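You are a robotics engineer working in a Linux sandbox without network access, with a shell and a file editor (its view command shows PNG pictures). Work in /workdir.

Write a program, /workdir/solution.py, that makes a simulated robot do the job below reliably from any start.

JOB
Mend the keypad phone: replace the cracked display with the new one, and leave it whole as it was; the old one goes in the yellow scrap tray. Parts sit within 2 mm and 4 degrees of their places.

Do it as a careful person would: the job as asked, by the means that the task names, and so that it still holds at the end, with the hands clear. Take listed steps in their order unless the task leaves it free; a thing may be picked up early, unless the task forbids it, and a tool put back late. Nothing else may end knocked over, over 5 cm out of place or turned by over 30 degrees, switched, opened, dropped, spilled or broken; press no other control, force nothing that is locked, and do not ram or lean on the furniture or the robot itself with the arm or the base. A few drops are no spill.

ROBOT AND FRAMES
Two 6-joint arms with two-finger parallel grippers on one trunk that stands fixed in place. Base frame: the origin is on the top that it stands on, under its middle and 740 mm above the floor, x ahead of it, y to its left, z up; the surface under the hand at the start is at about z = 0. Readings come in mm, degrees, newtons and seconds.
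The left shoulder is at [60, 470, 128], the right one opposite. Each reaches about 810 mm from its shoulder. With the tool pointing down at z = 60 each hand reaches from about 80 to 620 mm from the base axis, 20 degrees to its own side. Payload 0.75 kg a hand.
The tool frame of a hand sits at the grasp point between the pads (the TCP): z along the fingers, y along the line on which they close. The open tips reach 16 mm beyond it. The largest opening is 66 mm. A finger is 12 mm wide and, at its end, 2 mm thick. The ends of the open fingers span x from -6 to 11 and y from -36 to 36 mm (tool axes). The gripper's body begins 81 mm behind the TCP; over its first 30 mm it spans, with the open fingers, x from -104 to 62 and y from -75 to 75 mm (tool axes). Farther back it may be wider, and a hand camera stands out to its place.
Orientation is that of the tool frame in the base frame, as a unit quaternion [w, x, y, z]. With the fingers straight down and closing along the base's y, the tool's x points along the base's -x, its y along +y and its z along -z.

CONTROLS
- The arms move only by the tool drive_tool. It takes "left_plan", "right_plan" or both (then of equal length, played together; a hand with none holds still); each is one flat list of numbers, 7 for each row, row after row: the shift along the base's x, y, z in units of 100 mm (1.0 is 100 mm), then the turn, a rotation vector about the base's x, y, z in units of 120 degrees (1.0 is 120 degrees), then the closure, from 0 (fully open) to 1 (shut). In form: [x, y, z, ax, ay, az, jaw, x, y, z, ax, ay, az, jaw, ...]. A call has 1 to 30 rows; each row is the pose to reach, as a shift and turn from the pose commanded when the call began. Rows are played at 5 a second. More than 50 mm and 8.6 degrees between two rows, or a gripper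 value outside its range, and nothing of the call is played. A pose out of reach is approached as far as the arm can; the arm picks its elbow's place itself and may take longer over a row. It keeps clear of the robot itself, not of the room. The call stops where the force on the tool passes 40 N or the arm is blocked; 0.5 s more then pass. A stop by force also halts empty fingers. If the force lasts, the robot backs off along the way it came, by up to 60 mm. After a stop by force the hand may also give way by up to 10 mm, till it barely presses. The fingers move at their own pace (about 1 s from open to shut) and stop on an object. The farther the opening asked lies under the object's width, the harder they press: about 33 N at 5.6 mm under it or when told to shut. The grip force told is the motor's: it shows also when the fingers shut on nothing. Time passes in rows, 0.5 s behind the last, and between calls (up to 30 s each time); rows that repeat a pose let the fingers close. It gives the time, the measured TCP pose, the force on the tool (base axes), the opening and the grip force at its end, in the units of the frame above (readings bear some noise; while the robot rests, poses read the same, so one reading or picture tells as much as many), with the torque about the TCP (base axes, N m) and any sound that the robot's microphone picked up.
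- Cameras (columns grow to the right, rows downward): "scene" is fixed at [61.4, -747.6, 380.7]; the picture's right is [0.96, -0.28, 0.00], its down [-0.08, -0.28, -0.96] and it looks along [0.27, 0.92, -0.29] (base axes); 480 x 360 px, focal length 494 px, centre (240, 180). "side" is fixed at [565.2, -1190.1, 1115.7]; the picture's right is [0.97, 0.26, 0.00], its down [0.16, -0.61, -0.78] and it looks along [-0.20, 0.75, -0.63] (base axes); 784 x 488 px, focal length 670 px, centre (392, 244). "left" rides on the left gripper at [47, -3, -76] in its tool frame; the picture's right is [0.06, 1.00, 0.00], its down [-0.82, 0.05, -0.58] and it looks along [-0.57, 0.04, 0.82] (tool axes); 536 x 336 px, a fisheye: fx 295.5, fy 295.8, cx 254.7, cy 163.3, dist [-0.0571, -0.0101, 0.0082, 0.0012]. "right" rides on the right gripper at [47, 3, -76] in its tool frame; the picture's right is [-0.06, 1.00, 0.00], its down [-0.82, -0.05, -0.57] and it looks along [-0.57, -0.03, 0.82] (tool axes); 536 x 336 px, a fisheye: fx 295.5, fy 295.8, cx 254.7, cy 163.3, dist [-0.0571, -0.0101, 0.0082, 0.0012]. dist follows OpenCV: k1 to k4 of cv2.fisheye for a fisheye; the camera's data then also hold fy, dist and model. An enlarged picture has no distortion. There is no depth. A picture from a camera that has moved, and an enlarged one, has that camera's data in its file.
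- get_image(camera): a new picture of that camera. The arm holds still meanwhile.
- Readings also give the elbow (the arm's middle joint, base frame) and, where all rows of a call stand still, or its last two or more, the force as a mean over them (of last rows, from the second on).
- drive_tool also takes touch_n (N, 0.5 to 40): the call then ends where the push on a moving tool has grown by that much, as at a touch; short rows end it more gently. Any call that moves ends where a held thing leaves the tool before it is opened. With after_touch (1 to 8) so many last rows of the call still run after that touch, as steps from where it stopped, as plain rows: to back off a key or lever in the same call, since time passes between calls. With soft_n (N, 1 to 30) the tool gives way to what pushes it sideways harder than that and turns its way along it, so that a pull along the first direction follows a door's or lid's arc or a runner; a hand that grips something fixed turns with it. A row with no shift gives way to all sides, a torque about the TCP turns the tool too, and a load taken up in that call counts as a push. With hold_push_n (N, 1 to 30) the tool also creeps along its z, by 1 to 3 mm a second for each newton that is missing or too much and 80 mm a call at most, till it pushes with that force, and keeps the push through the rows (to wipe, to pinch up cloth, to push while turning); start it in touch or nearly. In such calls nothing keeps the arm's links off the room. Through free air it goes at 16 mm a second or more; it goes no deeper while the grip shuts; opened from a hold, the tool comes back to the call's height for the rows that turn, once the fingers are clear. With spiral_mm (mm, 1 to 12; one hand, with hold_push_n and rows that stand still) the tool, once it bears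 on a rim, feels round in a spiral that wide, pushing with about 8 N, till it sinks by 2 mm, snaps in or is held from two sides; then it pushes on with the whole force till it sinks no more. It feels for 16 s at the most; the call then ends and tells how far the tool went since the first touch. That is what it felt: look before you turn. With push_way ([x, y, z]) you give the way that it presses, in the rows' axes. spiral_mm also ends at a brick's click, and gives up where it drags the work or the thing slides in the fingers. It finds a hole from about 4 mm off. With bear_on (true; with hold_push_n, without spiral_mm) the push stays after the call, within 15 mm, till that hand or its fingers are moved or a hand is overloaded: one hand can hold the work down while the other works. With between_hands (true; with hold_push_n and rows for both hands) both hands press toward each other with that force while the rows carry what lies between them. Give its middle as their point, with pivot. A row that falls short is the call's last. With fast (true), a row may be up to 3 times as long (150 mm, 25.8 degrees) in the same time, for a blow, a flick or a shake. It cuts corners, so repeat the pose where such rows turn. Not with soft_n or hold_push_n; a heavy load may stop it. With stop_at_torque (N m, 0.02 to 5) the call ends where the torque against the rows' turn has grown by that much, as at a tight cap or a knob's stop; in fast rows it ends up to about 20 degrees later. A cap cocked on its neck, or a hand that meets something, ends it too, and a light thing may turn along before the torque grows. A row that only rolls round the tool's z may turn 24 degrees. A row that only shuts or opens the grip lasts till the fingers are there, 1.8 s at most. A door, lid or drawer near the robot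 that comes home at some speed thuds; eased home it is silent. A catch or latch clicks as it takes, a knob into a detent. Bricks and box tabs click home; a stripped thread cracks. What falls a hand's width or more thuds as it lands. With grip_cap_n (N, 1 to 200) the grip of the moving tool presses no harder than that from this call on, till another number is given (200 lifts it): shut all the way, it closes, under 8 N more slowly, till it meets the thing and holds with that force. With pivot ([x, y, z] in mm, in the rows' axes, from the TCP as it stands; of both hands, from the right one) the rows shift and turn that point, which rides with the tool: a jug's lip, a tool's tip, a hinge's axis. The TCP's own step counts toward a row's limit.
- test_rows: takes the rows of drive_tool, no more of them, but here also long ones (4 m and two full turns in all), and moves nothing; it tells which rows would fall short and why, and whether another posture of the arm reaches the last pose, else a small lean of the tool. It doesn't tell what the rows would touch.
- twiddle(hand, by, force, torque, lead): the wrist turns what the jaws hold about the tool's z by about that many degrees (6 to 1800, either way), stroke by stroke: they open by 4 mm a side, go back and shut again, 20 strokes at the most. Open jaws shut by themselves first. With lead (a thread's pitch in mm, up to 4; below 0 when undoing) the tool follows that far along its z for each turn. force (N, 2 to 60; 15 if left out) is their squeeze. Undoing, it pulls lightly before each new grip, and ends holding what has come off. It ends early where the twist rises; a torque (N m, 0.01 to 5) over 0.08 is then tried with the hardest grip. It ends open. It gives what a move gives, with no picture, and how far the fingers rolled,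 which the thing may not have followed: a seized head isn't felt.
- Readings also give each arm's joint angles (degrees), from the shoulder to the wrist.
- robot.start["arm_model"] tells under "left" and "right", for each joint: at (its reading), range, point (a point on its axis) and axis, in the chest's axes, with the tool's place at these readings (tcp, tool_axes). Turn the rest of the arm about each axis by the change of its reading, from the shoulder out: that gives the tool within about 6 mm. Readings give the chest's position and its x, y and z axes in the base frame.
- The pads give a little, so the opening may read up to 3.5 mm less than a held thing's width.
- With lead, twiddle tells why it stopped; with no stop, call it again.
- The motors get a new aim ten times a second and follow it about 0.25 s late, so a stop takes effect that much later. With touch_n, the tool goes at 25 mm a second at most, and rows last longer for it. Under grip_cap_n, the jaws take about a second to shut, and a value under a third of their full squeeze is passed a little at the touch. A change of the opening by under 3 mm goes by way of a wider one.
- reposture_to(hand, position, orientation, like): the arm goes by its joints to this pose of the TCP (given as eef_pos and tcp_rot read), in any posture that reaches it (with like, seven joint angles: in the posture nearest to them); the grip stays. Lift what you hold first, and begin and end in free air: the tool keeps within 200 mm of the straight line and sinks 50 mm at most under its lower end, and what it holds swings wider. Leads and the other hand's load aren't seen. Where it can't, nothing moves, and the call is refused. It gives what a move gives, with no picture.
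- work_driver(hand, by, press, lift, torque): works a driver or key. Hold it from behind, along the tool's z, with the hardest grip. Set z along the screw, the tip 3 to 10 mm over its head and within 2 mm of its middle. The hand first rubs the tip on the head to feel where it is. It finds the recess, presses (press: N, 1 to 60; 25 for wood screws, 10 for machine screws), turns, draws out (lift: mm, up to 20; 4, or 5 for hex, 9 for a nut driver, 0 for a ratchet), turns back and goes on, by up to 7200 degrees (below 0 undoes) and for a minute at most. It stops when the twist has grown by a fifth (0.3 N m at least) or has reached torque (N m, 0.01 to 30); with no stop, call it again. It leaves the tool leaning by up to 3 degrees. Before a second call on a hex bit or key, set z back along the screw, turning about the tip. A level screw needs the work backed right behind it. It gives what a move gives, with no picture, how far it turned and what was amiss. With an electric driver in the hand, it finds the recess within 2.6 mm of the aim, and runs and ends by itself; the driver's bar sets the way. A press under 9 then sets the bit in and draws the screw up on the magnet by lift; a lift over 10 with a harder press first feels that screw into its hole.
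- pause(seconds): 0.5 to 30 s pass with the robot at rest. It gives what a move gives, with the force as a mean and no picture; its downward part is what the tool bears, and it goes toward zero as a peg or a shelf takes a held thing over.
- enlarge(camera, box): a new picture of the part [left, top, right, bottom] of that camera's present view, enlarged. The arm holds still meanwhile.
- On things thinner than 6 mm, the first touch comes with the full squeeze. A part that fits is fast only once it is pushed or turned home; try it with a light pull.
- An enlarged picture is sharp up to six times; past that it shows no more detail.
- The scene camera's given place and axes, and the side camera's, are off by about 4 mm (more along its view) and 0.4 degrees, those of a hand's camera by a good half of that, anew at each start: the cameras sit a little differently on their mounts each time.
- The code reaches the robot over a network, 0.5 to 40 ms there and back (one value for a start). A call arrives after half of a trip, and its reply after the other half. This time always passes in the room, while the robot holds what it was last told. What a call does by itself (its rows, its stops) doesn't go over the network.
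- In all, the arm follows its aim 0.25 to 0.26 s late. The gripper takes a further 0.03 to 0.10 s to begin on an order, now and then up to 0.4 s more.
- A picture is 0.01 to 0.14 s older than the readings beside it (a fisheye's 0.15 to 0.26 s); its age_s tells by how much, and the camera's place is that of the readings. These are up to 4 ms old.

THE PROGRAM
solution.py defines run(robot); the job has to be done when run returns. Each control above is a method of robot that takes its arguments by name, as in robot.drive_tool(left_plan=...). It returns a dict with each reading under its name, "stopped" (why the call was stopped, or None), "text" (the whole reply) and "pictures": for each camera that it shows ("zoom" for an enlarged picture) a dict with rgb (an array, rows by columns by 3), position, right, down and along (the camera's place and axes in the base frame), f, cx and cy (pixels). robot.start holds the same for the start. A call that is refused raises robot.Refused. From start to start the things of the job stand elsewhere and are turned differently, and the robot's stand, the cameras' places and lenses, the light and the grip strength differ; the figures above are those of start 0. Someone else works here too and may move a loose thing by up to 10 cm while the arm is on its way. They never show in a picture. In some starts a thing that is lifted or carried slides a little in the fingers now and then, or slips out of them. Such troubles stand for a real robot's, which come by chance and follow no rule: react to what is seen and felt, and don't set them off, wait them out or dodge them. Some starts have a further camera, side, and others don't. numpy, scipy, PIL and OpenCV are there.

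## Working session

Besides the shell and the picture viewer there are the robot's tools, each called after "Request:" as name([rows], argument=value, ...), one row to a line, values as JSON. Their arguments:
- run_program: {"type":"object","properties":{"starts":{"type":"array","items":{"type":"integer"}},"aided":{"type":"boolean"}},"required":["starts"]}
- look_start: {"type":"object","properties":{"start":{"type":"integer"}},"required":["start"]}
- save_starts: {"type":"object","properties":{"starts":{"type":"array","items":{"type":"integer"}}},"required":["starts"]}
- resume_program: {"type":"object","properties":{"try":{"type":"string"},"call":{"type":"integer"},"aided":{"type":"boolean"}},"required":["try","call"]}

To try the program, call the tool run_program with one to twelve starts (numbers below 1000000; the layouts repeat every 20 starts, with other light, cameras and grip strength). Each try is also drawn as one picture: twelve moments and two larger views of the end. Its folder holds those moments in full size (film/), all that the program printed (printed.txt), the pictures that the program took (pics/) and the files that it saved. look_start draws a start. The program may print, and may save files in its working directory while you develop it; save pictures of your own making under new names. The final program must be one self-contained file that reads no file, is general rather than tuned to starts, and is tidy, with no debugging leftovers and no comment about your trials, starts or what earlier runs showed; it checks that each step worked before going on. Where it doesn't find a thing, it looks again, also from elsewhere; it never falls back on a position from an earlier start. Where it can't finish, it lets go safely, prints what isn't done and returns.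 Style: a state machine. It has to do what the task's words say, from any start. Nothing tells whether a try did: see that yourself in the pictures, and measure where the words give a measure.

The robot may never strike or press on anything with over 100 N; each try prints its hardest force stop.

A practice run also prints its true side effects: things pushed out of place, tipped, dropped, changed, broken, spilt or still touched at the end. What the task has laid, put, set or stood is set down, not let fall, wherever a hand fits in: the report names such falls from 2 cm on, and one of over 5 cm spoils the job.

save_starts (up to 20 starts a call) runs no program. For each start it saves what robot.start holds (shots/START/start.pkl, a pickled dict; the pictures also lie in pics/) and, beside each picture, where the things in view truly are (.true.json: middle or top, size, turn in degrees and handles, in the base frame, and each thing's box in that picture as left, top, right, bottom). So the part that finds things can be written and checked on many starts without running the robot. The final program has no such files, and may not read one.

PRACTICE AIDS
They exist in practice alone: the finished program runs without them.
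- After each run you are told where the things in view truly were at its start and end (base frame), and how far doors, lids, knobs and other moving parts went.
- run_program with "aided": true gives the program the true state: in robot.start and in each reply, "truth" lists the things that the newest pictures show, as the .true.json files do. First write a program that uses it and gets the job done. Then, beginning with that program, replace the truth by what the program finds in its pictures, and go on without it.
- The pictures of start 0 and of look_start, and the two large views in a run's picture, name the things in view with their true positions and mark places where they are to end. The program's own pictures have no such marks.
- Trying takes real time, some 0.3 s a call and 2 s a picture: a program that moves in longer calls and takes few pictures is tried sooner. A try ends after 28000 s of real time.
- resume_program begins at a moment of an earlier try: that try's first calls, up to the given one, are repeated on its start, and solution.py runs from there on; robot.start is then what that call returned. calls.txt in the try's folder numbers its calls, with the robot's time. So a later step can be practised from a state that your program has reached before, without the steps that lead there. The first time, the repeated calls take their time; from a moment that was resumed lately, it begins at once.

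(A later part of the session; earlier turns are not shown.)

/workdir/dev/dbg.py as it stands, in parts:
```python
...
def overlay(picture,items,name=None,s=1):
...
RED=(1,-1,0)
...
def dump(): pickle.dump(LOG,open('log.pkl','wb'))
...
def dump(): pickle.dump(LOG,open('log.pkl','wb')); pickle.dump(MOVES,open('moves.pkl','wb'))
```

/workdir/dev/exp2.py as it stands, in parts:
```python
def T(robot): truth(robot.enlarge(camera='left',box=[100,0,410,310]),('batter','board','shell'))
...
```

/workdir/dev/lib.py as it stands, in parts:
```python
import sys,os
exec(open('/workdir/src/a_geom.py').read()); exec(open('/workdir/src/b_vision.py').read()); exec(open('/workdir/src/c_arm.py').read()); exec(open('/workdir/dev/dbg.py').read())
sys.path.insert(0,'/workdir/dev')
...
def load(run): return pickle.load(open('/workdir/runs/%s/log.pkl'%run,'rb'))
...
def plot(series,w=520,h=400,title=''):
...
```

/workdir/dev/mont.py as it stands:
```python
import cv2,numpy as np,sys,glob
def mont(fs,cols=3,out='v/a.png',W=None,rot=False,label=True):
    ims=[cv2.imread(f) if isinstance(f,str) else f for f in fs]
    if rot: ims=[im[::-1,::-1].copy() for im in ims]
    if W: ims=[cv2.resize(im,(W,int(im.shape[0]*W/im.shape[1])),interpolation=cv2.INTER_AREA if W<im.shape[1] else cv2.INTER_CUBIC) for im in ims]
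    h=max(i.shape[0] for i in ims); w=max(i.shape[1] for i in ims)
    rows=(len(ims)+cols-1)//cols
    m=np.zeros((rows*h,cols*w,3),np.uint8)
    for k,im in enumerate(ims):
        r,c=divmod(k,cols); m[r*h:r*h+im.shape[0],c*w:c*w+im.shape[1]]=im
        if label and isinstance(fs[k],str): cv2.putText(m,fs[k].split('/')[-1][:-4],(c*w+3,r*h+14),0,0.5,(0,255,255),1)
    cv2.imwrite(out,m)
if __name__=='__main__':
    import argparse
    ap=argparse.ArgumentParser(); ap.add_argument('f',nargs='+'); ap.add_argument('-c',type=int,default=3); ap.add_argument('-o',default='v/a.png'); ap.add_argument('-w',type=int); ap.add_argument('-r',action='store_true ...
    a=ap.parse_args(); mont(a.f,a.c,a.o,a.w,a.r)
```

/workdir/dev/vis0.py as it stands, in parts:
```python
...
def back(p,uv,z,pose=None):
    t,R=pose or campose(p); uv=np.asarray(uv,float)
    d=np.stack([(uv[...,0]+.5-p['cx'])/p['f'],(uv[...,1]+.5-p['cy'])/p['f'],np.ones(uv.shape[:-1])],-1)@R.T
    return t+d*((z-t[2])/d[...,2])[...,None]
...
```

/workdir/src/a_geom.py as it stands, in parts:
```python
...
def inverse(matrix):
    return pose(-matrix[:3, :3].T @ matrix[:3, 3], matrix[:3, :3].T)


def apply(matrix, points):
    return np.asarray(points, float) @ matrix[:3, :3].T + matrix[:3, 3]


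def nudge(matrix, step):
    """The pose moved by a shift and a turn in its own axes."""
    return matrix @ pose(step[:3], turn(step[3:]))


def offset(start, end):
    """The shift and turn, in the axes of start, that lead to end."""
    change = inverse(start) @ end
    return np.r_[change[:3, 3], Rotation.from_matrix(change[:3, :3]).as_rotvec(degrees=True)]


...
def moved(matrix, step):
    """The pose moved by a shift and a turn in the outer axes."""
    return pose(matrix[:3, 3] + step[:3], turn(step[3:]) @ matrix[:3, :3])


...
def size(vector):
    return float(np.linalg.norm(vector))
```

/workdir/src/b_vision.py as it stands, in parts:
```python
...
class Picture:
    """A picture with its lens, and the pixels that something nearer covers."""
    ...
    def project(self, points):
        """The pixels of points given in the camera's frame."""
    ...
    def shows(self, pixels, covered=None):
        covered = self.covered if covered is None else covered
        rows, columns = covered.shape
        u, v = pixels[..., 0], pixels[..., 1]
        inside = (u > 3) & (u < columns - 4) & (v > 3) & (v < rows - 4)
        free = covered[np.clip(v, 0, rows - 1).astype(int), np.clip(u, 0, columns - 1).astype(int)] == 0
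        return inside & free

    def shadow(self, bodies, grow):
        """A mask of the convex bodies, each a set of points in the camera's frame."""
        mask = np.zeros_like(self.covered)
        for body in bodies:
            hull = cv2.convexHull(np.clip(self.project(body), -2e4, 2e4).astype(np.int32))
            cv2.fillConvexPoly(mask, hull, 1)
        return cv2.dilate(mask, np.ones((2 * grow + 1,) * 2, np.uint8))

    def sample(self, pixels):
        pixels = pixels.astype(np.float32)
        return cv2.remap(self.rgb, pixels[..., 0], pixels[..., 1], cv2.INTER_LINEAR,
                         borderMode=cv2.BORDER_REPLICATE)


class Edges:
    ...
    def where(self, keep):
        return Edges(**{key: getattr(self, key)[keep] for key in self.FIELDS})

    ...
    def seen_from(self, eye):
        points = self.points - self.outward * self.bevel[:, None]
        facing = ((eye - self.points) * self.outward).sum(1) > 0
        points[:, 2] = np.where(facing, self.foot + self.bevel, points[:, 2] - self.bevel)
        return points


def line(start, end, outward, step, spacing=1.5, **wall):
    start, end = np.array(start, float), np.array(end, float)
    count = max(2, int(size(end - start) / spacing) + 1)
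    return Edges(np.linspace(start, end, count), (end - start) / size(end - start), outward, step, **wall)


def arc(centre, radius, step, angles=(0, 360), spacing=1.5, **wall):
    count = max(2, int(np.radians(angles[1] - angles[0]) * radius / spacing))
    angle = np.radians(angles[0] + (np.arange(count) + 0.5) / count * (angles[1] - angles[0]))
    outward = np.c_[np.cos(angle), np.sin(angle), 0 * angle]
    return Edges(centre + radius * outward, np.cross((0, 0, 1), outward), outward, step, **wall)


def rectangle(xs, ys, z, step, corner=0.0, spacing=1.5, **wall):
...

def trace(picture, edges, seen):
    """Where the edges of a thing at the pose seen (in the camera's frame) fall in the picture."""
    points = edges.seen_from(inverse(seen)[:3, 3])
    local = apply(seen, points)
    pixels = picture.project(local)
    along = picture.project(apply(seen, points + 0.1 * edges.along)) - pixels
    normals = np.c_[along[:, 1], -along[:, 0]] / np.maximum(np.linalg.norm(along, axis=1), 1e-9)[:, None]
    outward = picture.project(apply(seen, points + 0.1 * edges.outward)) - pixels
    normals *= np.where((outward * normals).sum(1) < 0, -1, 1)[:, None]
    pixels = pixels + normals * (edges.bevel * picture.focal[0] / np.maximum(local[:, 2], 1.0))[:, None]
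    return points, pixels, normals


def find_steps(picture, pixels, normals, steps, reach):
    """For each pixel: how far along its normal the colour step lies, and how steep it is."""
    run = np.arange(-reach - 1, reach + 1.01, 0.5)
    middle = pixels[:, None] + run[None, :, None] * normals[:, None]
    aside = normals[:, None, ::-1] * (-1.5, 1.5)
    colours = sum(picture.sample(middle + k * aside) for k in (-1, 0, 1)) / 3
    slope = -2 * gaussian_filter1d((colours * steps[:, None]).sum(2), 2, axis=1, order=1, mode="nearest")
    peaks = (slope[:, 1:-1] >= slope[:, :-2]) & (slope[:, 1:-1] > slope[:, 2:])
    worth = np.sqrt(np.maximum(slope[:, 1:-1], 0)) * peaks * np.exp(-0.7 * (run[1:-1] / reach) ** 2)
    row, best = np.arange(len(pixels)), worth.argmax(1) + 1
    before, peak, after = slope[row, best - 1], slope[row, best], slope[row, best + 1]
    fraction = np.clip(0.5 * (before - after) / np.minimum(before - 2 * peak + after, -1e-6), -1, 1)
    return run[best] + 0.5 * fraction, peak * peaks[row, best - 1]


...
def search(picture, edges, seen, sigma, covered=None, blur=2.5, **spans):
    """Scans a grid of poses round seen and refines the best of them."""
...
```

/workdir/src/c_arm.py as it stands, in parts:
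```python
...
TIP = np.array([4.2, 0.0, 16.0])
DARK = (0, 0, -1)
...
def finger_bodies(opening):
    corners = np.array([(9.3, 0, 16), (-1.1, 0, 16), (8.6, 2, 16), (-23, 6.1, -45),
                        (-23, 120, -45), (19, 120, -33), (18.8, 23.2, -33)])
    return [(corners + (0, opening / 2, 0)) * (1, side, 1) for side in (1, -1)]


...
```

```bash
cd /workdir; cut -c1-200 runs/018_start0/printed.txt | grep -v '^jig' | head -24
```

```text
mount True [-4.25 -0.83  1.79 -0.05 -0.44 -0.37]
exact [ 0.27 -0.07  0.96]
grip t 16.2 tip [ 1.12  0.03 28.26] F [ 0.8 -0.3  0.6] w 46.8 []
   >> 18.5 ['heard: pop']
up t 18.5 tip [ 1.15  0.59 52.6 ] F [ 0.4  0.  -1.9] w 46.8 ['heard: pop']
 t 24.2 tip [110.59  19.53   5.16] F [ 2.3 -2.9  8.3] w 46.8 []
exact [0.54 0.02 0.97]
exact [ 0.32  0.29 -1.52]
exact [-0.07  1.05 -1.53]
exact [ 0.07 -0.05  1.67]
exact [ 0.14  1.12 -0.23]
exact [0.14 0.22 1.27]
exact [ 0.3  -0.38  1.27]
exact [ 0.25 -0.62  0.75]
 t 56.8 tip [  0.25 -20.62  31.55] F [-0.2 -0.6  1. ] w 47.9 []
grip battery t 57.9 tip [  0.81 -19.25  30.67] F [ 0.8  1.  -0.5] w 33.0 []
   >> 59.5 ['stopped in row 6 (left hand): the held thing left the tool; the commanded pose is now the measured one']
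up t 59.5 tip [  0.86 -19.55  40.97] F [-0.4 -0.7  0.8] w 7.6 ['stopped in row 6 (left hand): the held thing left the tool; the commanded pose is now the measured one']
     T: circuit board [263, -20, 29] y-90 t0; block battery [263, -40, 31] y-90 t0; front shell [263, -20, 24] y-90 t0; battery frame [263, -38, 30] y-90 t0; battery cover [373, -1, 7] y-90 t0
exact [-0.61 -0.03 -0.77]
exact [ 0.16 -0.87  1.32]
exact [-0.62 -0.29  0.01]
 t 81.5 tip [-0.62  2.71 28.91] F [ 0.4 -0.8  1.2] w 49.9 []
   >> 82.6 ['heard: pop']
```

```bash
cd /workdir; python3 - <<'E'
exec(open('dev/lib.py').read())
M=pickle.load(open('runs/018_start0/moves.pkl','rb'))
tau=[];d=[];t=[]
for m in M:
    Jc=m['Jac']; Jv=Jc[:3]*180/np.pi/1000; Jw=Jc[3:]
    tau.append(Jv.T@m['F']+Jw.T@m['T']); d.append(m['q']-m['aim']); t.append(m['t'])
tau=np.array(tau); d=np.array(d); t=np.array(t)
mont([plot([(d[t<59,j],tau[t<59,j],0),(d[t>59,j],tau[t>59,j],0)],title='joint %d: torque vs q-aim'%j) for j in range(6)],3)
for m in M[-14:]: print(m['t'],m['q']-m['aim'],m['F'],m['T'])
print(M[-1]['fr'].T)
E
```

```text
85.7 [-0.52  1.45  1.51  1.1  -0.3  -0.67] [ 1.2 -1.7 -3.1] [-0.03 -0.01  0.  ]
87.2 [-0.49  0.05  0.35  1.07  0.1  -0.91] [ 0.7 -0.7  0.7] [ 0.01  0.03 -0.02]
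88.3 [-0.45  0.11  0.13  1.07  0.27 -0.87] [-0.4 -0.4  2.3] [ 0.01  0.03 -0.01]
89.4 [-0.47  0.01  0.15  1.03  0.25 -0.88] [ 1.  -3.4  8. ] [ 0.06  0.03 -0.01]
90.5 [-0.47 -0.13  0.03  1.03  0.51 -0.88] [ 1.1 -1.4 10.4] [ 0.11  0.   -0.04]
91.6 [-0.47 -0.25 -0.15  1.03  0.81 -0.88] [ 1.1 -0.8 10.5] [ 0.15  0.   -0.08]
92.7 [-0.43 -0.54 -0.    0.94  0.74 -0.83] [ 0.9  0.  12.9] [ 0.12  0.03 -0.06]
93.8 [-0.43 -0.65 -0.16  0.94  1.01 -0.83] [-0.6  2.7 12.5] [ 0.2   0.11 -0.02]
94.9 [-0.43 -0.75 -0.35  0.94  1.29 -0.83] [-1.9  3.3 14.3] [0.26 0.13 0.03]
96.0 [-0.5  -1.1  -0.06  1.07  1.05 -0.93] [-1.1  4.  15.8] [0.26 0.21 0.04]
97.2 [-0.5  -1.21 -0.25  1.07  1.36 -0.94] [-2.4  7.1 18.1] [ 0.27  0.19 -0.01]
98.2 [-0.44 -1.41 -0.27  0.91  1.51 -0.84] [-2.1  6.  19.5] [ 0.34  0.26 -0.01]
99.4 [-0.47 -1.66 -0.21  0.98  1.55 -0.89] [-3.   7.5 21.3] [ 0.39  0.27 -0.04]
101.1 [-0.53  1.61  0.87  0.95  0.47 -0.65] [ 0.2  0.4 -1.8] [ 0.   -0.04 -0.01]
[[-0.49  0.87  0.57  1.22  0.14 -1.05]
 [ 0.36  0.76  0.3   0.08  0.08  0.3 ]]
```

View /workdir/v/a.png

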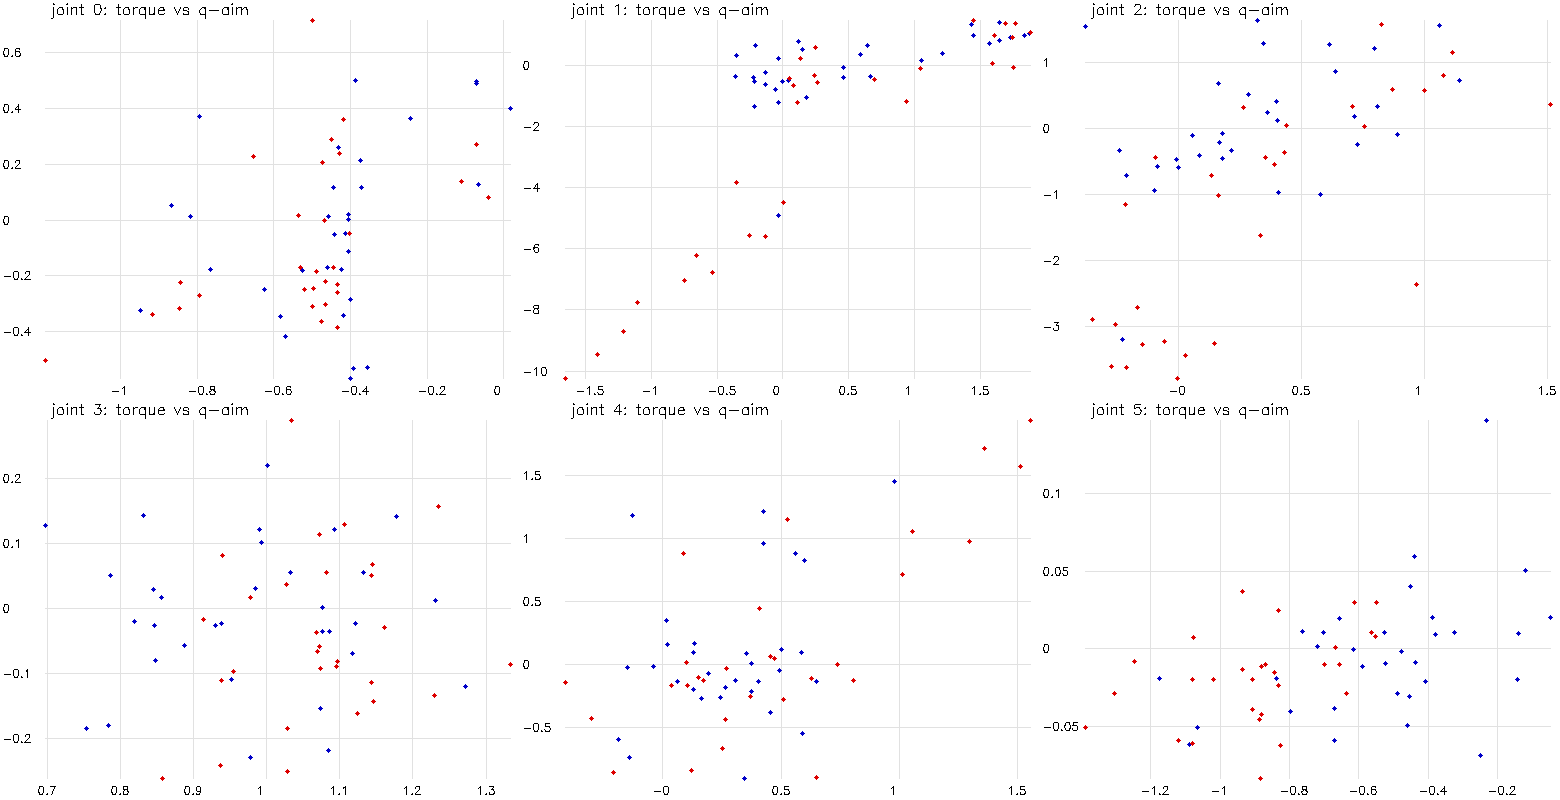

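```bash
cd /workdir; cat >> dev/lib.py <<'E'
def rectify(pic,seen,z,xs,ys,s=8,step=5,gain=1.,g=1.):
    X,Y=np.meshgrid(np.arange(xs[0],xs[1],1/s),np.arange(ys[1],ys[0],-1/s))
    pix=pic.project(apply(seen,np.stack([X,Y,0*X+z],-1)))
    im=np.clip(pic.sample(pix)[:,:,::-1]*gain/255,0,1)**g
    im=np.ascontiguousarray((im*255).astype(np.uint8)); o=im.copy()
    for x in range(int(np.ceil(xs[0]/step))*step,xs[1],step):
        u=int((x-xs[0])*s); cv2.line(o,(u,0),(u,im.shape[0]),(0,255,255),1); 
    for y in range(int(np.ceil(ys[0]/step))*step,ys[1],step):
        v=int((ys[1]-y)*s); cv2.line(o,(0,v),(im.shape[1],v),(0,255,255),1)
    im=cv2.addWeighted(im,.78,o,.22,0)
    for x in range(int(np.ceil(xs[0]/step/2))*step*2,xs[1],step*2): cv2.putText(im,str(x),(int((x-xs[0])*s)-8,12),0,.4,(0,255,255))
    for y in range(int(np.ceil(ys[0]/step/2))*step*2,ys[1],step*2): cv2.putText(im,str(y),(2,int((ys[1]-y)*s)+4),0,.4,(0,255,255))
    return im
E
python3 - <<'E'
exec(open('dev/lib.py').read())
log=load('018_start0')
print([(i,e['tag'],apply(inverse(e['seen'])@inverse(e['mount']),TIP).round(0)) for i,e in enumerate(log)])
e=log[4]; p=Picture(e['pic'])
l2=load('014_start0'); e2=l2[4]; p2=Picture(e2['pic'])
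mont([rectify(p,e['seen'],6,(-45,45),(-88,88),6),rectify(p,e['seen'],24,(-35,35),(-88,88),6),rectify(p,e['seen'],33,(-35,35),(-88,88),6)],3)
E
```

```text
[(0, '', array([-4., 61., 89.])), (1, '', array([-5., -2., 48.])), (2, '', array([-1., 59., 91.])), (3, '', array([ -1., -18.,  51.])), (4, '', array([-1., 58., 74.])), (5, '', array([-0.,  8., 51.]))]
```

View /workdir/v/a.png

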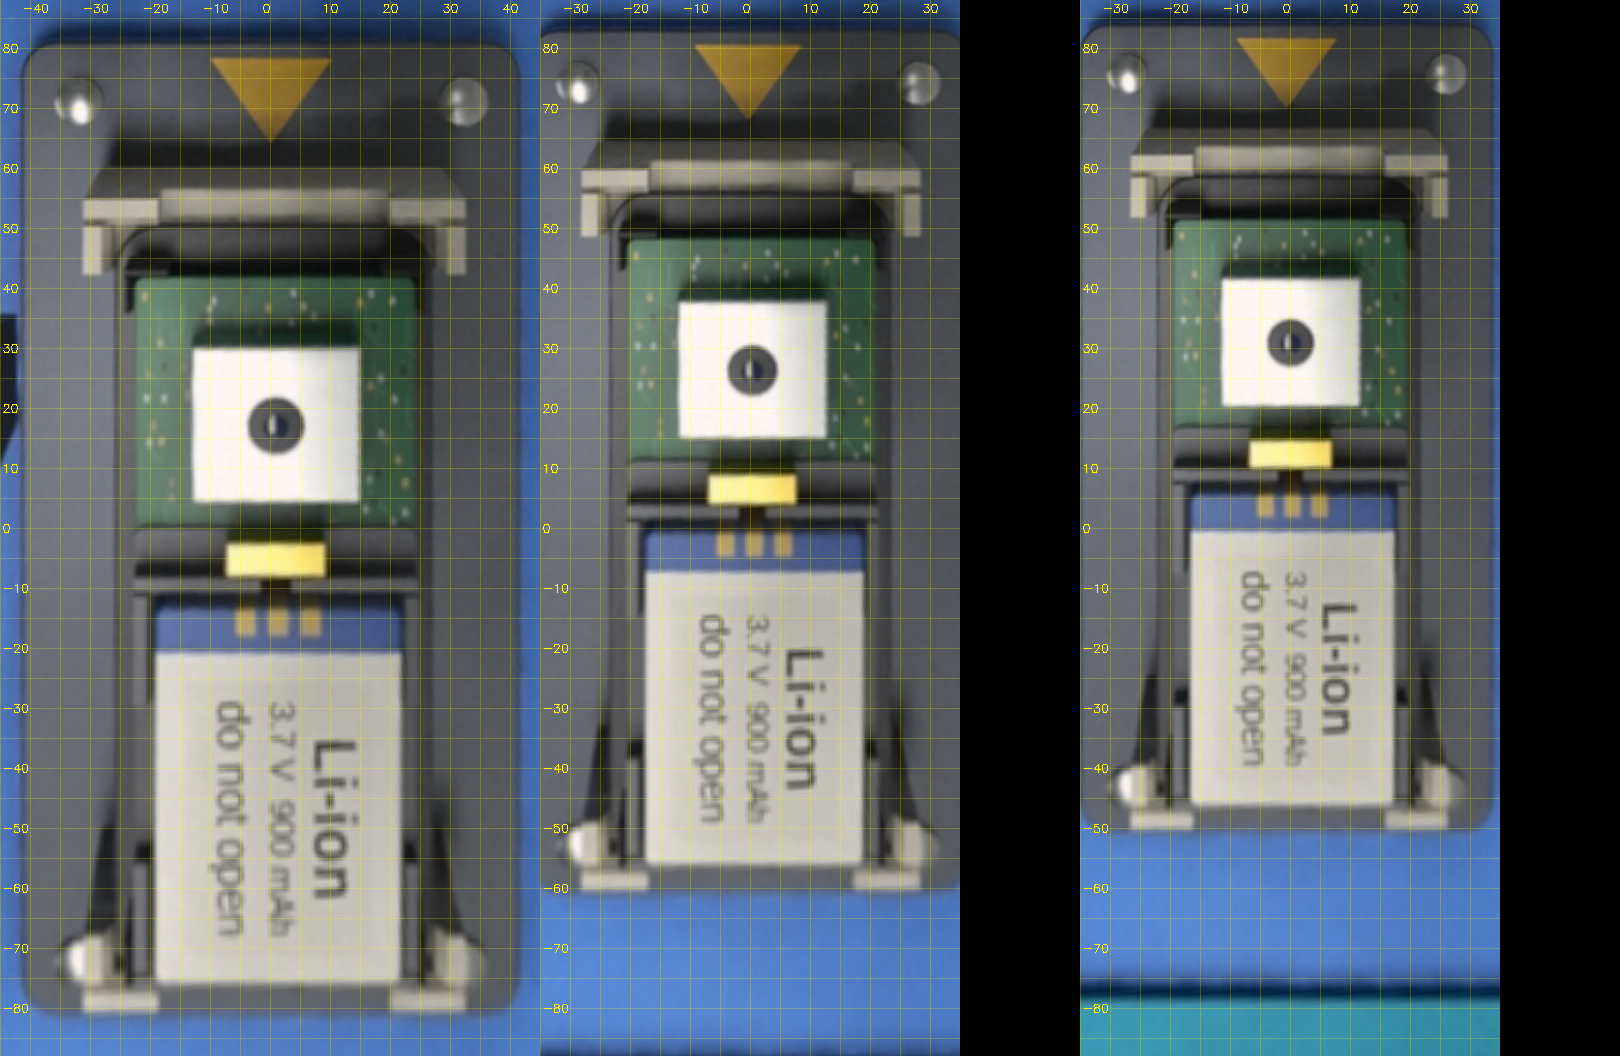

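```bash
cd /workdir; python3 - <<'E'
exec(open('dev/lib.py').read())
l2=load('014_start0'); e2=l2[16]; p2=Picture(e2['pic'])
a=rectify(p2,e2['seen'],26,(-30,30),(-62,62),6)
import json
fs=sorted(f for f in os.listdir('runs/006_start0/pics') if f.endswith('zoom.png'))[-4:]
ims=[cv2.imread('runs/006_start0/pics/'+f) for f in fs]
b=np.vstack([np.hstack([cv2.resize(i,(372,372)) for i in ims[:2]]),np.hstack([cv2.resize(i,(372,372)) for i in ims[2:]])])
cv2.imwrite('v/a.png',np.hstack([a,b]))
E
```

```text
(no output)
```

View /workdir/v/a.png

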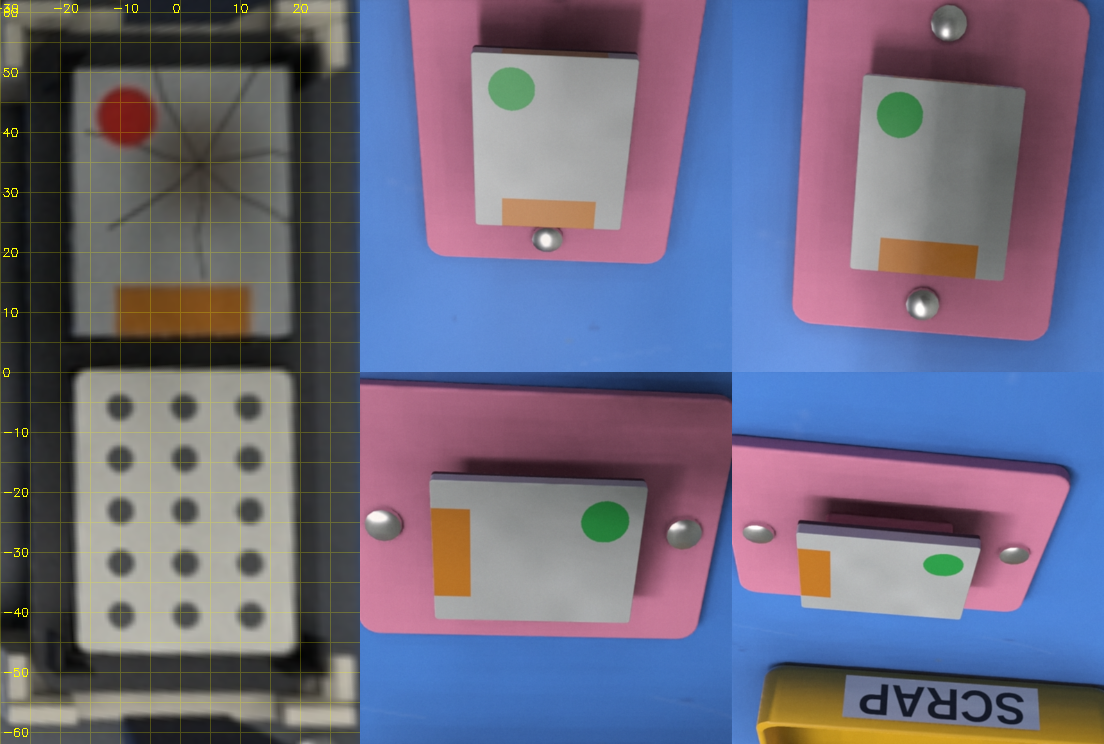

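```bash
cd /workdir; python3 - <<'E'
s=open('src/b_vision.py').read()
s=s.replace('''    slope = -2 * gaussian_filter1d((colours * steps[:, None]).sum(2), 2, axis=1, order=1, mode="nearest")
''','''    change = -2 * gaussian_filter1d(colours, 2, axis=1, order=1, mode="nearest")
    slope = np.where(steps.any(1)[:, None], (change * steps[:, None]).sum(2), np.linalg.norm(change, axis=2))
''')
s=s.replace('''def trace(picture''','''def behind(eye, points, low, high):
    """Which points the box hides from the eye; all in the box's frame."""
    way = points - eye
    way[np.abs(way) < 1e-9] = 1e-9
    near, far = (low - eye) / way, (high - eye) / way
    enter, leave = np.minimum(near, far).max(1), np.maximum(near, far).min(1)
    return (enter < leave) & (enter < 1) & (leave > 0)


def trace(picture''')
open('src/b_vision.py','w').write(s)
E
cat > dev/ba.py <<'E'
exec(open('/workdir/dev/lib.py').read())
ANY=(0,0,0); LIGHT=(1,0,0); WARM=(1,0,-1); GREEN=(-1,1,0)
P=dict(jx=42,jy=82,jz=6,t0=65,t1=79,tx=10,bx=28.4,by=60.3,bz=24,lx=17.3,ly=49,
 dx=17.5,dy=22,dz=26,dc=26,tabx=11,taby=-13.8,dotx=-9,doty=14.3,dotr=5,
 kx=17.5,ky=23,kz=26,kc=-25,
 px=20.5,py=50,pz=27.5,mx=12,m0=19.7,m1=42,mz=32,lr=4,lc=31,
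 gx=7,g0=9,g1=14,gz=32,fy=14.3,fz=28.6,
 ax=17,a0=-46,a1=6,az=34,ab=-0.3,
 cx=24,cy=56,cz=36,cf=22.3,cr=7.5,rr=6.05,rc=31)
def mirror(f): 
    out=None
    for sx in (1,-1):
        for sy in (1,-1):
            e=f(sx,sy); out=e if out is None else out+e
    return out
def models(p):
    g=type('P',(),p); M={}
    tri=[(g.tx,g.t1,g.jz),(-g.tx,g.t1,g.jz),(0,g.t0,g.jz)]
    jig=rectangle((-g.jx,g.jx),(-g.jy,g.jy),g.jz,DARK,7,2.5,foot=0,bevel=1.0)
    jig=jig.where(jig.outward[:,1]<.5)
    for a,b in zip(tri,tri[1:]+tri[:1]):
        a,b=np.array(a),np.array(b); d=(b-a)/size(b-a); jig+=line(a+d*1.5,b-d*1.5,np.cross(d,(0,0,1)),WARM,1.5)
    jig+=mirror(lambda sx,sy:line((sx*g.bx,sy*(g.ly+.8),g.bz),(sx*g.bx,sy*(g.by-.8),g.bz),(sx,0,0),LIGHT,1.3)+line((sx*(g.lx+.8),sy*g.by,g.bz),(sx*(g.bx-.8),sy*g.by,g.bz),(0,sy,0),LIGHT,1.3)
      +line((sx*(g.bx-2),sy*g.ly,g.bz),(sx*(g.bx-.6),sy*g.ly,g.bz),(0,-sy,0),LIGHT,1)+line((sx*g.lx,sy*(g.by-2),g.bz),(sx*g.lx,sy*(g.by-.6),g.bz),(-sx,0,0),LIGHT,1))
    M['jig']=jig
    d=rectangle((-g.dx,g.dx),(g.dc-g.dy,g.dc+g.dy),g.dz,LIGHT,1.5,1.3,foot=g.dz-2.4)
    tab=rectangle((-g.tabx,g.tabx),(g.dc-g.dy,g.dc+g.taby),g.dz,WARM,0,1.3); 
    M['display']=d+tab.where(tab.outward[:,1]>-.5)+arc((g.dotx,g.dc+g.doty,g.dz),g.dotr,RED,spacing=1.3)
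    M['keypad']=rectangle((-g.kx,g.kx),(g.kc-g.ky,g.kc+g.ky),g.kz,LIGHT,2.5,1.5,foot=g.kz-1.5)
    b=rectangle((-g.px,g.px),(-g.py,g.py),g.pz,GREEN,1.9,1.5,foot=26); 
    m=rectangle((-g.mx,g.mx),(g.m0,g.m1),g.mz,LIGHT,0,1.5)
    M['board']=b.where(b.points[:,1]>16)+m+arc((0,g.lc,g.mz+.3),g.lr,(-1,-1,-1),spacing=1.3)
    M['frame']=rectangle((-g.gx,g.gx),(g.g0,g.g1),g.gz,WARM,0,1.3)+line((-18,g.fy,g.fz),(-9,g.fy,g.fz),(0,1,0),RED,1.3,foot=g.pz)+line((18,g.fy,g.fz),(9,g.fy,g.fz),(0,1,0),RED,1.3,foot=g.pz)
    a=rectangle((-g.ax,g.ax),(g.a0,g.ab),g.az,LIGHT,1.5,1.5)
    band=rectangle((-g.ax,g.ax),(g.ab,g.a1),g.az,(-1,0,1),1.0,1.3)
    M['battery']=a+band.where((band.outward[:,1]>-.5)&(np.abs(band.points[:,0])>7))
    M['cover']=rectangle((-g.cx,g.cx),(-g.cy,g.cy),g.cz,RED,7.5,2,foot=g.cf,bevel=.75)+arc((0,g.rc,g.cz),g.rr,GREEN,spacing=1.3)
    return M
BOX=dict(jig=[((-24,-56,20),(24,56,22)),((-28.4,49,6),(28.4,60.3,20)),((-28.4,-60.3,6),(28.4,-49,20))],display=[((-17.5,4,22),(17.5,48,26))],keypad=[((-17.5,-48,22),(17.5,-2,26))],board=[((-20.5,-50,26),(20.5,50,27.5)),((-12,20,27),(12,42,32))],
  frame=[((-20,-49,28),(20,9,31.5))],battery=[((-17,-46,29),(17,6,34))],cover=[((-24,-56,22),(24,56,36))])
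def visible(name,edges,seen,present):
    eye=inverse(seen)[:3,3]; pts=edges.seen_from(eye); hid=np.zeros(len(pts),bool)
    for n in present:
        for lo,hi in BOX[n]:
            m=-.8 if n==name else .3
            hid|=behind(eye,pts+(0,0,.4),np.array(lo)-m,np.array(hi)+m)
    return ~hid
def getpic(e):
    p=Picture(e['pic']); p.covered=p.shadow([apply(inverse(e['mount']),b) for b in finger_bodies(e['w'])],4); return p
def bundle(groups,P,fixed,reaches,verbose=True):
    free=[k for k in P if k not in fixed]
    for reach in reaches:
        M=models(P); dM=[models({**P,k:P[k]+1e-4}) for k in free]
        n=len(free); H=np.zeros((n,n)); b=np.zeros(n); back=[]; tot=[]
        for G in groups:
            A=[];B=[];r=[];w=[]
            for pic in G['pics']:
                for name in G['present']:
                    e=M[name]; pts,pix,nor=trace(pic,e,G['seen']); v=visible(name,e,G['seen'],G['present'])&pic.shows(pix)
                    if v.sum()<3: continue
                    sc=max(1,pic.focal[0]/600); rc=reach*sc
                    d,s=find_steps(pic,pix,nor,e.step,rc)
                    Jp=np.array([((trace(pic,e,nudge(G['seen'],.001*u))[1]-pix)*nor).sum(1)*1000 for u in np.eye(6)]).T
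                    Jm=np.array([((trace(pic,m[name],G['seen'])[1]-pix)*nor).sum(1)*1e4 if len(m[name].points)==len(pix) and not np.array_equal(np.c_[m[name].points,m[name].foot],np.c_[e.points,e.foot]) else 0*d for m in dM]).T.reshape(len(d),n)
                    k=v&(s>1.5); A.append(Jp[k]/sc);B.append(Jm[k]/sc);r.append(d[k]/sc);w.append(np.minimum(s[k]/6,1)/(1+(d[k]/rc*2.5)**2)**2)
            A,B,r,w=np.vstack(A),np.vstack(B),np.concatenate(r),np.concatenate(w)
            U=np.linalg.inv(A.T@(w[:,None]*A)+1e-2*np.eye(6)); W=A.T@(w[:,None]*B); a=A.T@(w*r)
            H+=B.T@(w[:,None]*B)-W.T@U@W; b+=B.T@(w*r)-W.T@U@a; back.append((U,W,a)); tot.append(np.median(np.abs(r)))
        x=np.linalg.solve(H+1.0*np.eye(n),b) if n else np.zeros(0)
        for G,(U,W,a) in zip(groups,back): G['seen']=nudge(G['seen'],U@(a-W@x))
        for k,v in zip(free,x): P[k]+=v
        if verbose: print(reach,np.round(tot,2))
    return P,dict(zip(free,np.sqrt(np.diag(np.linalg.inv(H+1e-3*np.eye(n)))) if n else []))
def groups_of(run,present,pick):
    log=load(run); out=[]
    for i,e in enumerate(log):
        if e['tag'].endswith('_z'):
            if out and out[-1]['tag']+'_z'==e['tag']: out[-1]['pics'].append(getpic(e))
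        elif pick(i,e): out.append(dict(tag=e['tag'],pics=[getpic(e)],present=present,seen=inverse(moved(e['read'],np.array([.9,2,-1.5,.4,1.2,1.25]))@e['mount'])@e['J']))
    return out
def show(G,P,k=0,s=1):
    M=models(P); return overlay(G['pics'][k],[(M[n].where(visible(n,M[n],G['seen'],G['present'])),G['seen']) for n in G['present']],s=s)
E
cat > dev/ba_run.py <<'E'
exec(open('/workdir/dev/ba.py').read())
S=['jig','board','frame','battery']
G=groups_of('013_start0',S,lambda i,e:i>=2)+groups_of('014_start0',['jig','display','keypad'],lambda i,e:i>=4)+groups_of('018_start0',S,lambda i,e:i>=2)+groups_of('018_start0',['jig','cover'],lambda i,e:i<2)+groups_of('012_start0',['jig','cover'],lambda i,e:i<3)
M=models(P)
for g in G:
    e=None
    for n in g['present']:
        k=M[n].where(visible(n,M[n],g['seen'],g['present'])&M[n].step.any(1)); e=k if e is None else e+k
    f=search(g['pics'][0],e,g['seen'],(3,3,3,1,1,1),blur=2.5,x=(6,1),y=(6,1),z=(4,2)); print(g['tag'],f.share,offset(g['seen'],f.seen)); g['seen']=f.seen
P,sd=bundle(G,P,set(P),(4,3))
P,sd=bundle(G,P,{'jx','jz','dc','cf','cr'},(5,4,3,3,2,2,2))
print({k:(round(float(P[k]),2),round(float(sd.get(k,0)),2)) for k in P})
pickle.dump((P,[g['seen'] for g in G]),open('v/ba.pkl','wb'))
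mont([show(G[1],P,1),show(G[3],P,2),show(G[4],P,1),show(G[6],P,1),show(G[9],P,2),show(G[10],P,1)],3,rot=True)
E
time python3 dev/ba_run.py
```

```text
Traceback (most recent call last):
  File "/workdir/dev/ba_run.py", line 3, in <module>
    G=groups_of('013_start0',S,lambda i,e:i>=2)+groups_of('014_start0',['jig','display','keypad'],lambda i,e:i>=4)+groups_of('018_start0',S,lambda i,e:i>=2)+groups_of('018_start0',['jig','cover'],lambda i,e:i<2)+groups_of('012_start0',['jig','cover'],lambda i,e:i<3)
                                                                                                                                                                                                                    ~~~~~~~~~^^^^^^^^^^^^^^^^^^^^^^^^^^^^^^^^^^^^^^^^^^^^^
  File "<string>", line 77, in groups_of
KeyError: 'tag'

real	0m0.783s
user	0m0.609s
sys	0m0.249s
```

View /workdir/v/a.png

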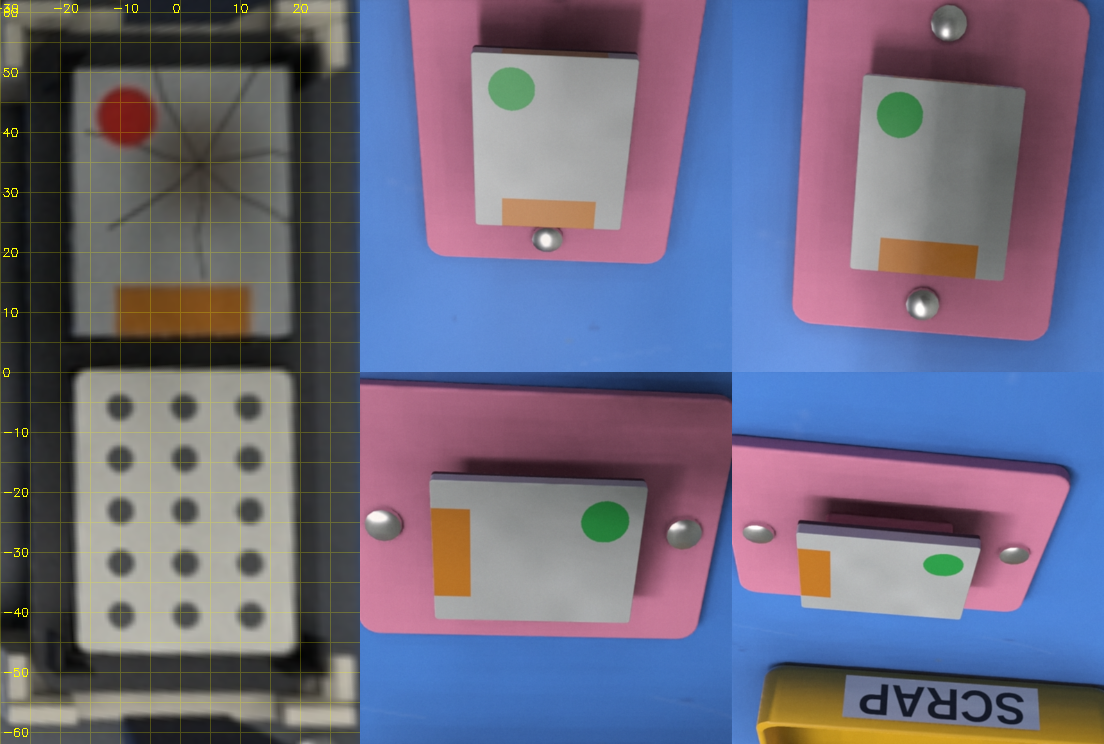

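```bash
cd /workdir; sed -i "s/+groups_of('012_start0',\['jig','cover'\],lambda i,e:i<3)//" dev/ba_run.py; time python3 dev/ba_run.py
```

```text
open1 0.8450946643717728 [ 0.13  0.06 -0.42 -0.14 -0.21 -0.03]
open2 0.8759541984732825 [-1.39  1.23 -1.46  0.53 -0.15 -0.09]
open3 0.9575221238938053 [ 0.89  0.45 -0.35 -0.06 -0.4  -0.16]
open5 0.928 [ 1.35 -0.3   1.04  0.02 -0.43 -0.19]
open6 0.8078512396694215 [-0.81 -2.52  2.46  0.19 -0.43 -0.4 ]
open8 0.8462929475587704 [-0.52  2.45 -1.9   0.1   0.42  0.31]
bare0 0.981651376146789 [ 0.79  0.55 -0.28  0.14  0.07  0.47]
bare1 0.9229357798165138 [-0.52  1.21 -0.38  0.44  0.12  0.09]
bare2 0.982791586998088 [1.12 0.33 0.27 0.39 0.13 0.21]
bare3 0.9795501022494888 [1.44 0.56 0.64 0.29 0.07 0.16]
bare4 0.8506787330316742 [-0.9  -2.35  3.48  0.47 -0.53 -0.16]
 0.7917383820998278 [ 0.44  0.59 -0.82  0.02 -0.05 -0.05]
 0.8125 [-0.24  0.15 -0.54 -0.51  0.08  0.12]
 0.7478108581436077 [ 0.32  0.81 -0.4   0.08  0.15 -0.01]
 0.76 [-0.27 -0.15 -0.94 -0.42  0.46  0.1 ]
 0.9752475247524752 [ 0.38  1.12 -0.05  0.23 -0.02  0.01]
 0.9813432835820896 [-0.28 -0.1  -0.11  0.04 -0.    0.01]
4 [0.58 0.84 0.35 0.5  0.45 0.82 0.31 0.59 0.33 0.36 0.67 0.34 0.36 0.4  0.41 0.16 0.12]
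3 [0.52 0.57 0.32 0.42 0.44 0.59 0.42 0.45 0.32 0.27 0.42 0.38 0.38 0.44 0.44 0.17 0.13]
5 [0.54 0.49 0.3  0.42 0.45 0.68 0.33 0.41 0.34 0.23 0.47 0.38 0.38 0.45 0.44 0.17 0.12]
4 [0.49 0.3  0.21 0.22 0.32 0.65 0.25 0.35 0.27 0.24 0.47 0.13 0.1  0.18 0.23 0.1  0.09]
3 [0.5  0.31 0.2  0.2  0.29 0.64 0.24 0.34 0.27 0.23 0.47 0.12 0.12 0.15 0.26 0.1  0.09]
3 [0.49 0.3  0.2  0.17 0.27 0.59 0.23 0.33 0.27 0.22 0.47 0.12 0.12 0.15 0.26 0.1  0.09]
2 [0.47 0.3  0.2  0.17 0.25 0.51 0.23 0.32 0.27 0.22 0.44 0.11 0.12 0.14 0.25 0.1  0.09]
2 [0.46 0.3  0.19 0.16 0.24 0.44 0.22 0.31 0.27 0.21 0.42 0.11 0.11 0.14 0.24 0.1  0.08]
2 [0.44 0.3  0.19 0.16 0.23 0.41 0.21 0.3  0.27 0.2  0.41 0.11 0.11 0.14 0.23 0.1  0.08]
{'jx': (42.0, 0.0), 'jy': (81.66, 0.07), 'jz': (6.0, 0.0), 't0': (64.69, 0.11), 't1': (78.91, 0.06), 'tx': (10.23, 0.09), 'bx': (28.33, 0.02), 'by': (60.25, 0.03), 'bz': (23.68, 0.05), 'lx': (17.2, 0.04), 'ly': (49.05, 0.04), 'dx': (17.45, 0.02), 'dy': (21.96, 0.02), 'dz': (25.71, 0.07), 'dc': (26.0, 0.0), 'tabx': (11.02, 0.04), 'taby': (-14.07, 0.03), 'dotx': (-9.0, 0.04), 'doty': (13.92, 0.04), 'dotr': (4.96, 0.03), 'kx': (17.47, 0.02), 'ky': (22.83, 0.03), 'kz': (25.75, 0.07), 'kc': (-25.1, 0.04), 'px': (20.3, 0.03), 'py': (49.79, 0.05), 'pz': (26.92, 0.09), 'mx': (11.68, 0.02), 'm0': (20.05, 0.05), 'm1': (41.74, 0.05), 'mz': (31.62, 0.05), 'lr': (3.94, 0.02), 'lc': (30.87, 0.05), 'gx': (6.97, 0.03), 'g0': (9.53, 0.05), 'g1': (14.12, 0.05), 'gz': (31.26, 0.06), 'fy': (14.43, 0.18), 'fz': (27.88, 1.02), 'ax': (16.97, 0.01), 'a0': (-45.41, 0.05), 'a1': (6.23, 0.05), 'az': (33.26, 0.05), 'ab': (0.26, 0.05), 'cx': (24.05, 0.05), 'cy': (56.05, 0.12), 'cz': (35.55, 0.18), 'cf': (22.3, 0.0), 'cr': (7.5, 0.0), 'rr': (6.05, 0.04), 'rc': (30.89, 0.11)}
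real	0m8.372s
user	0m12.377s
sys	0m0.303s
```

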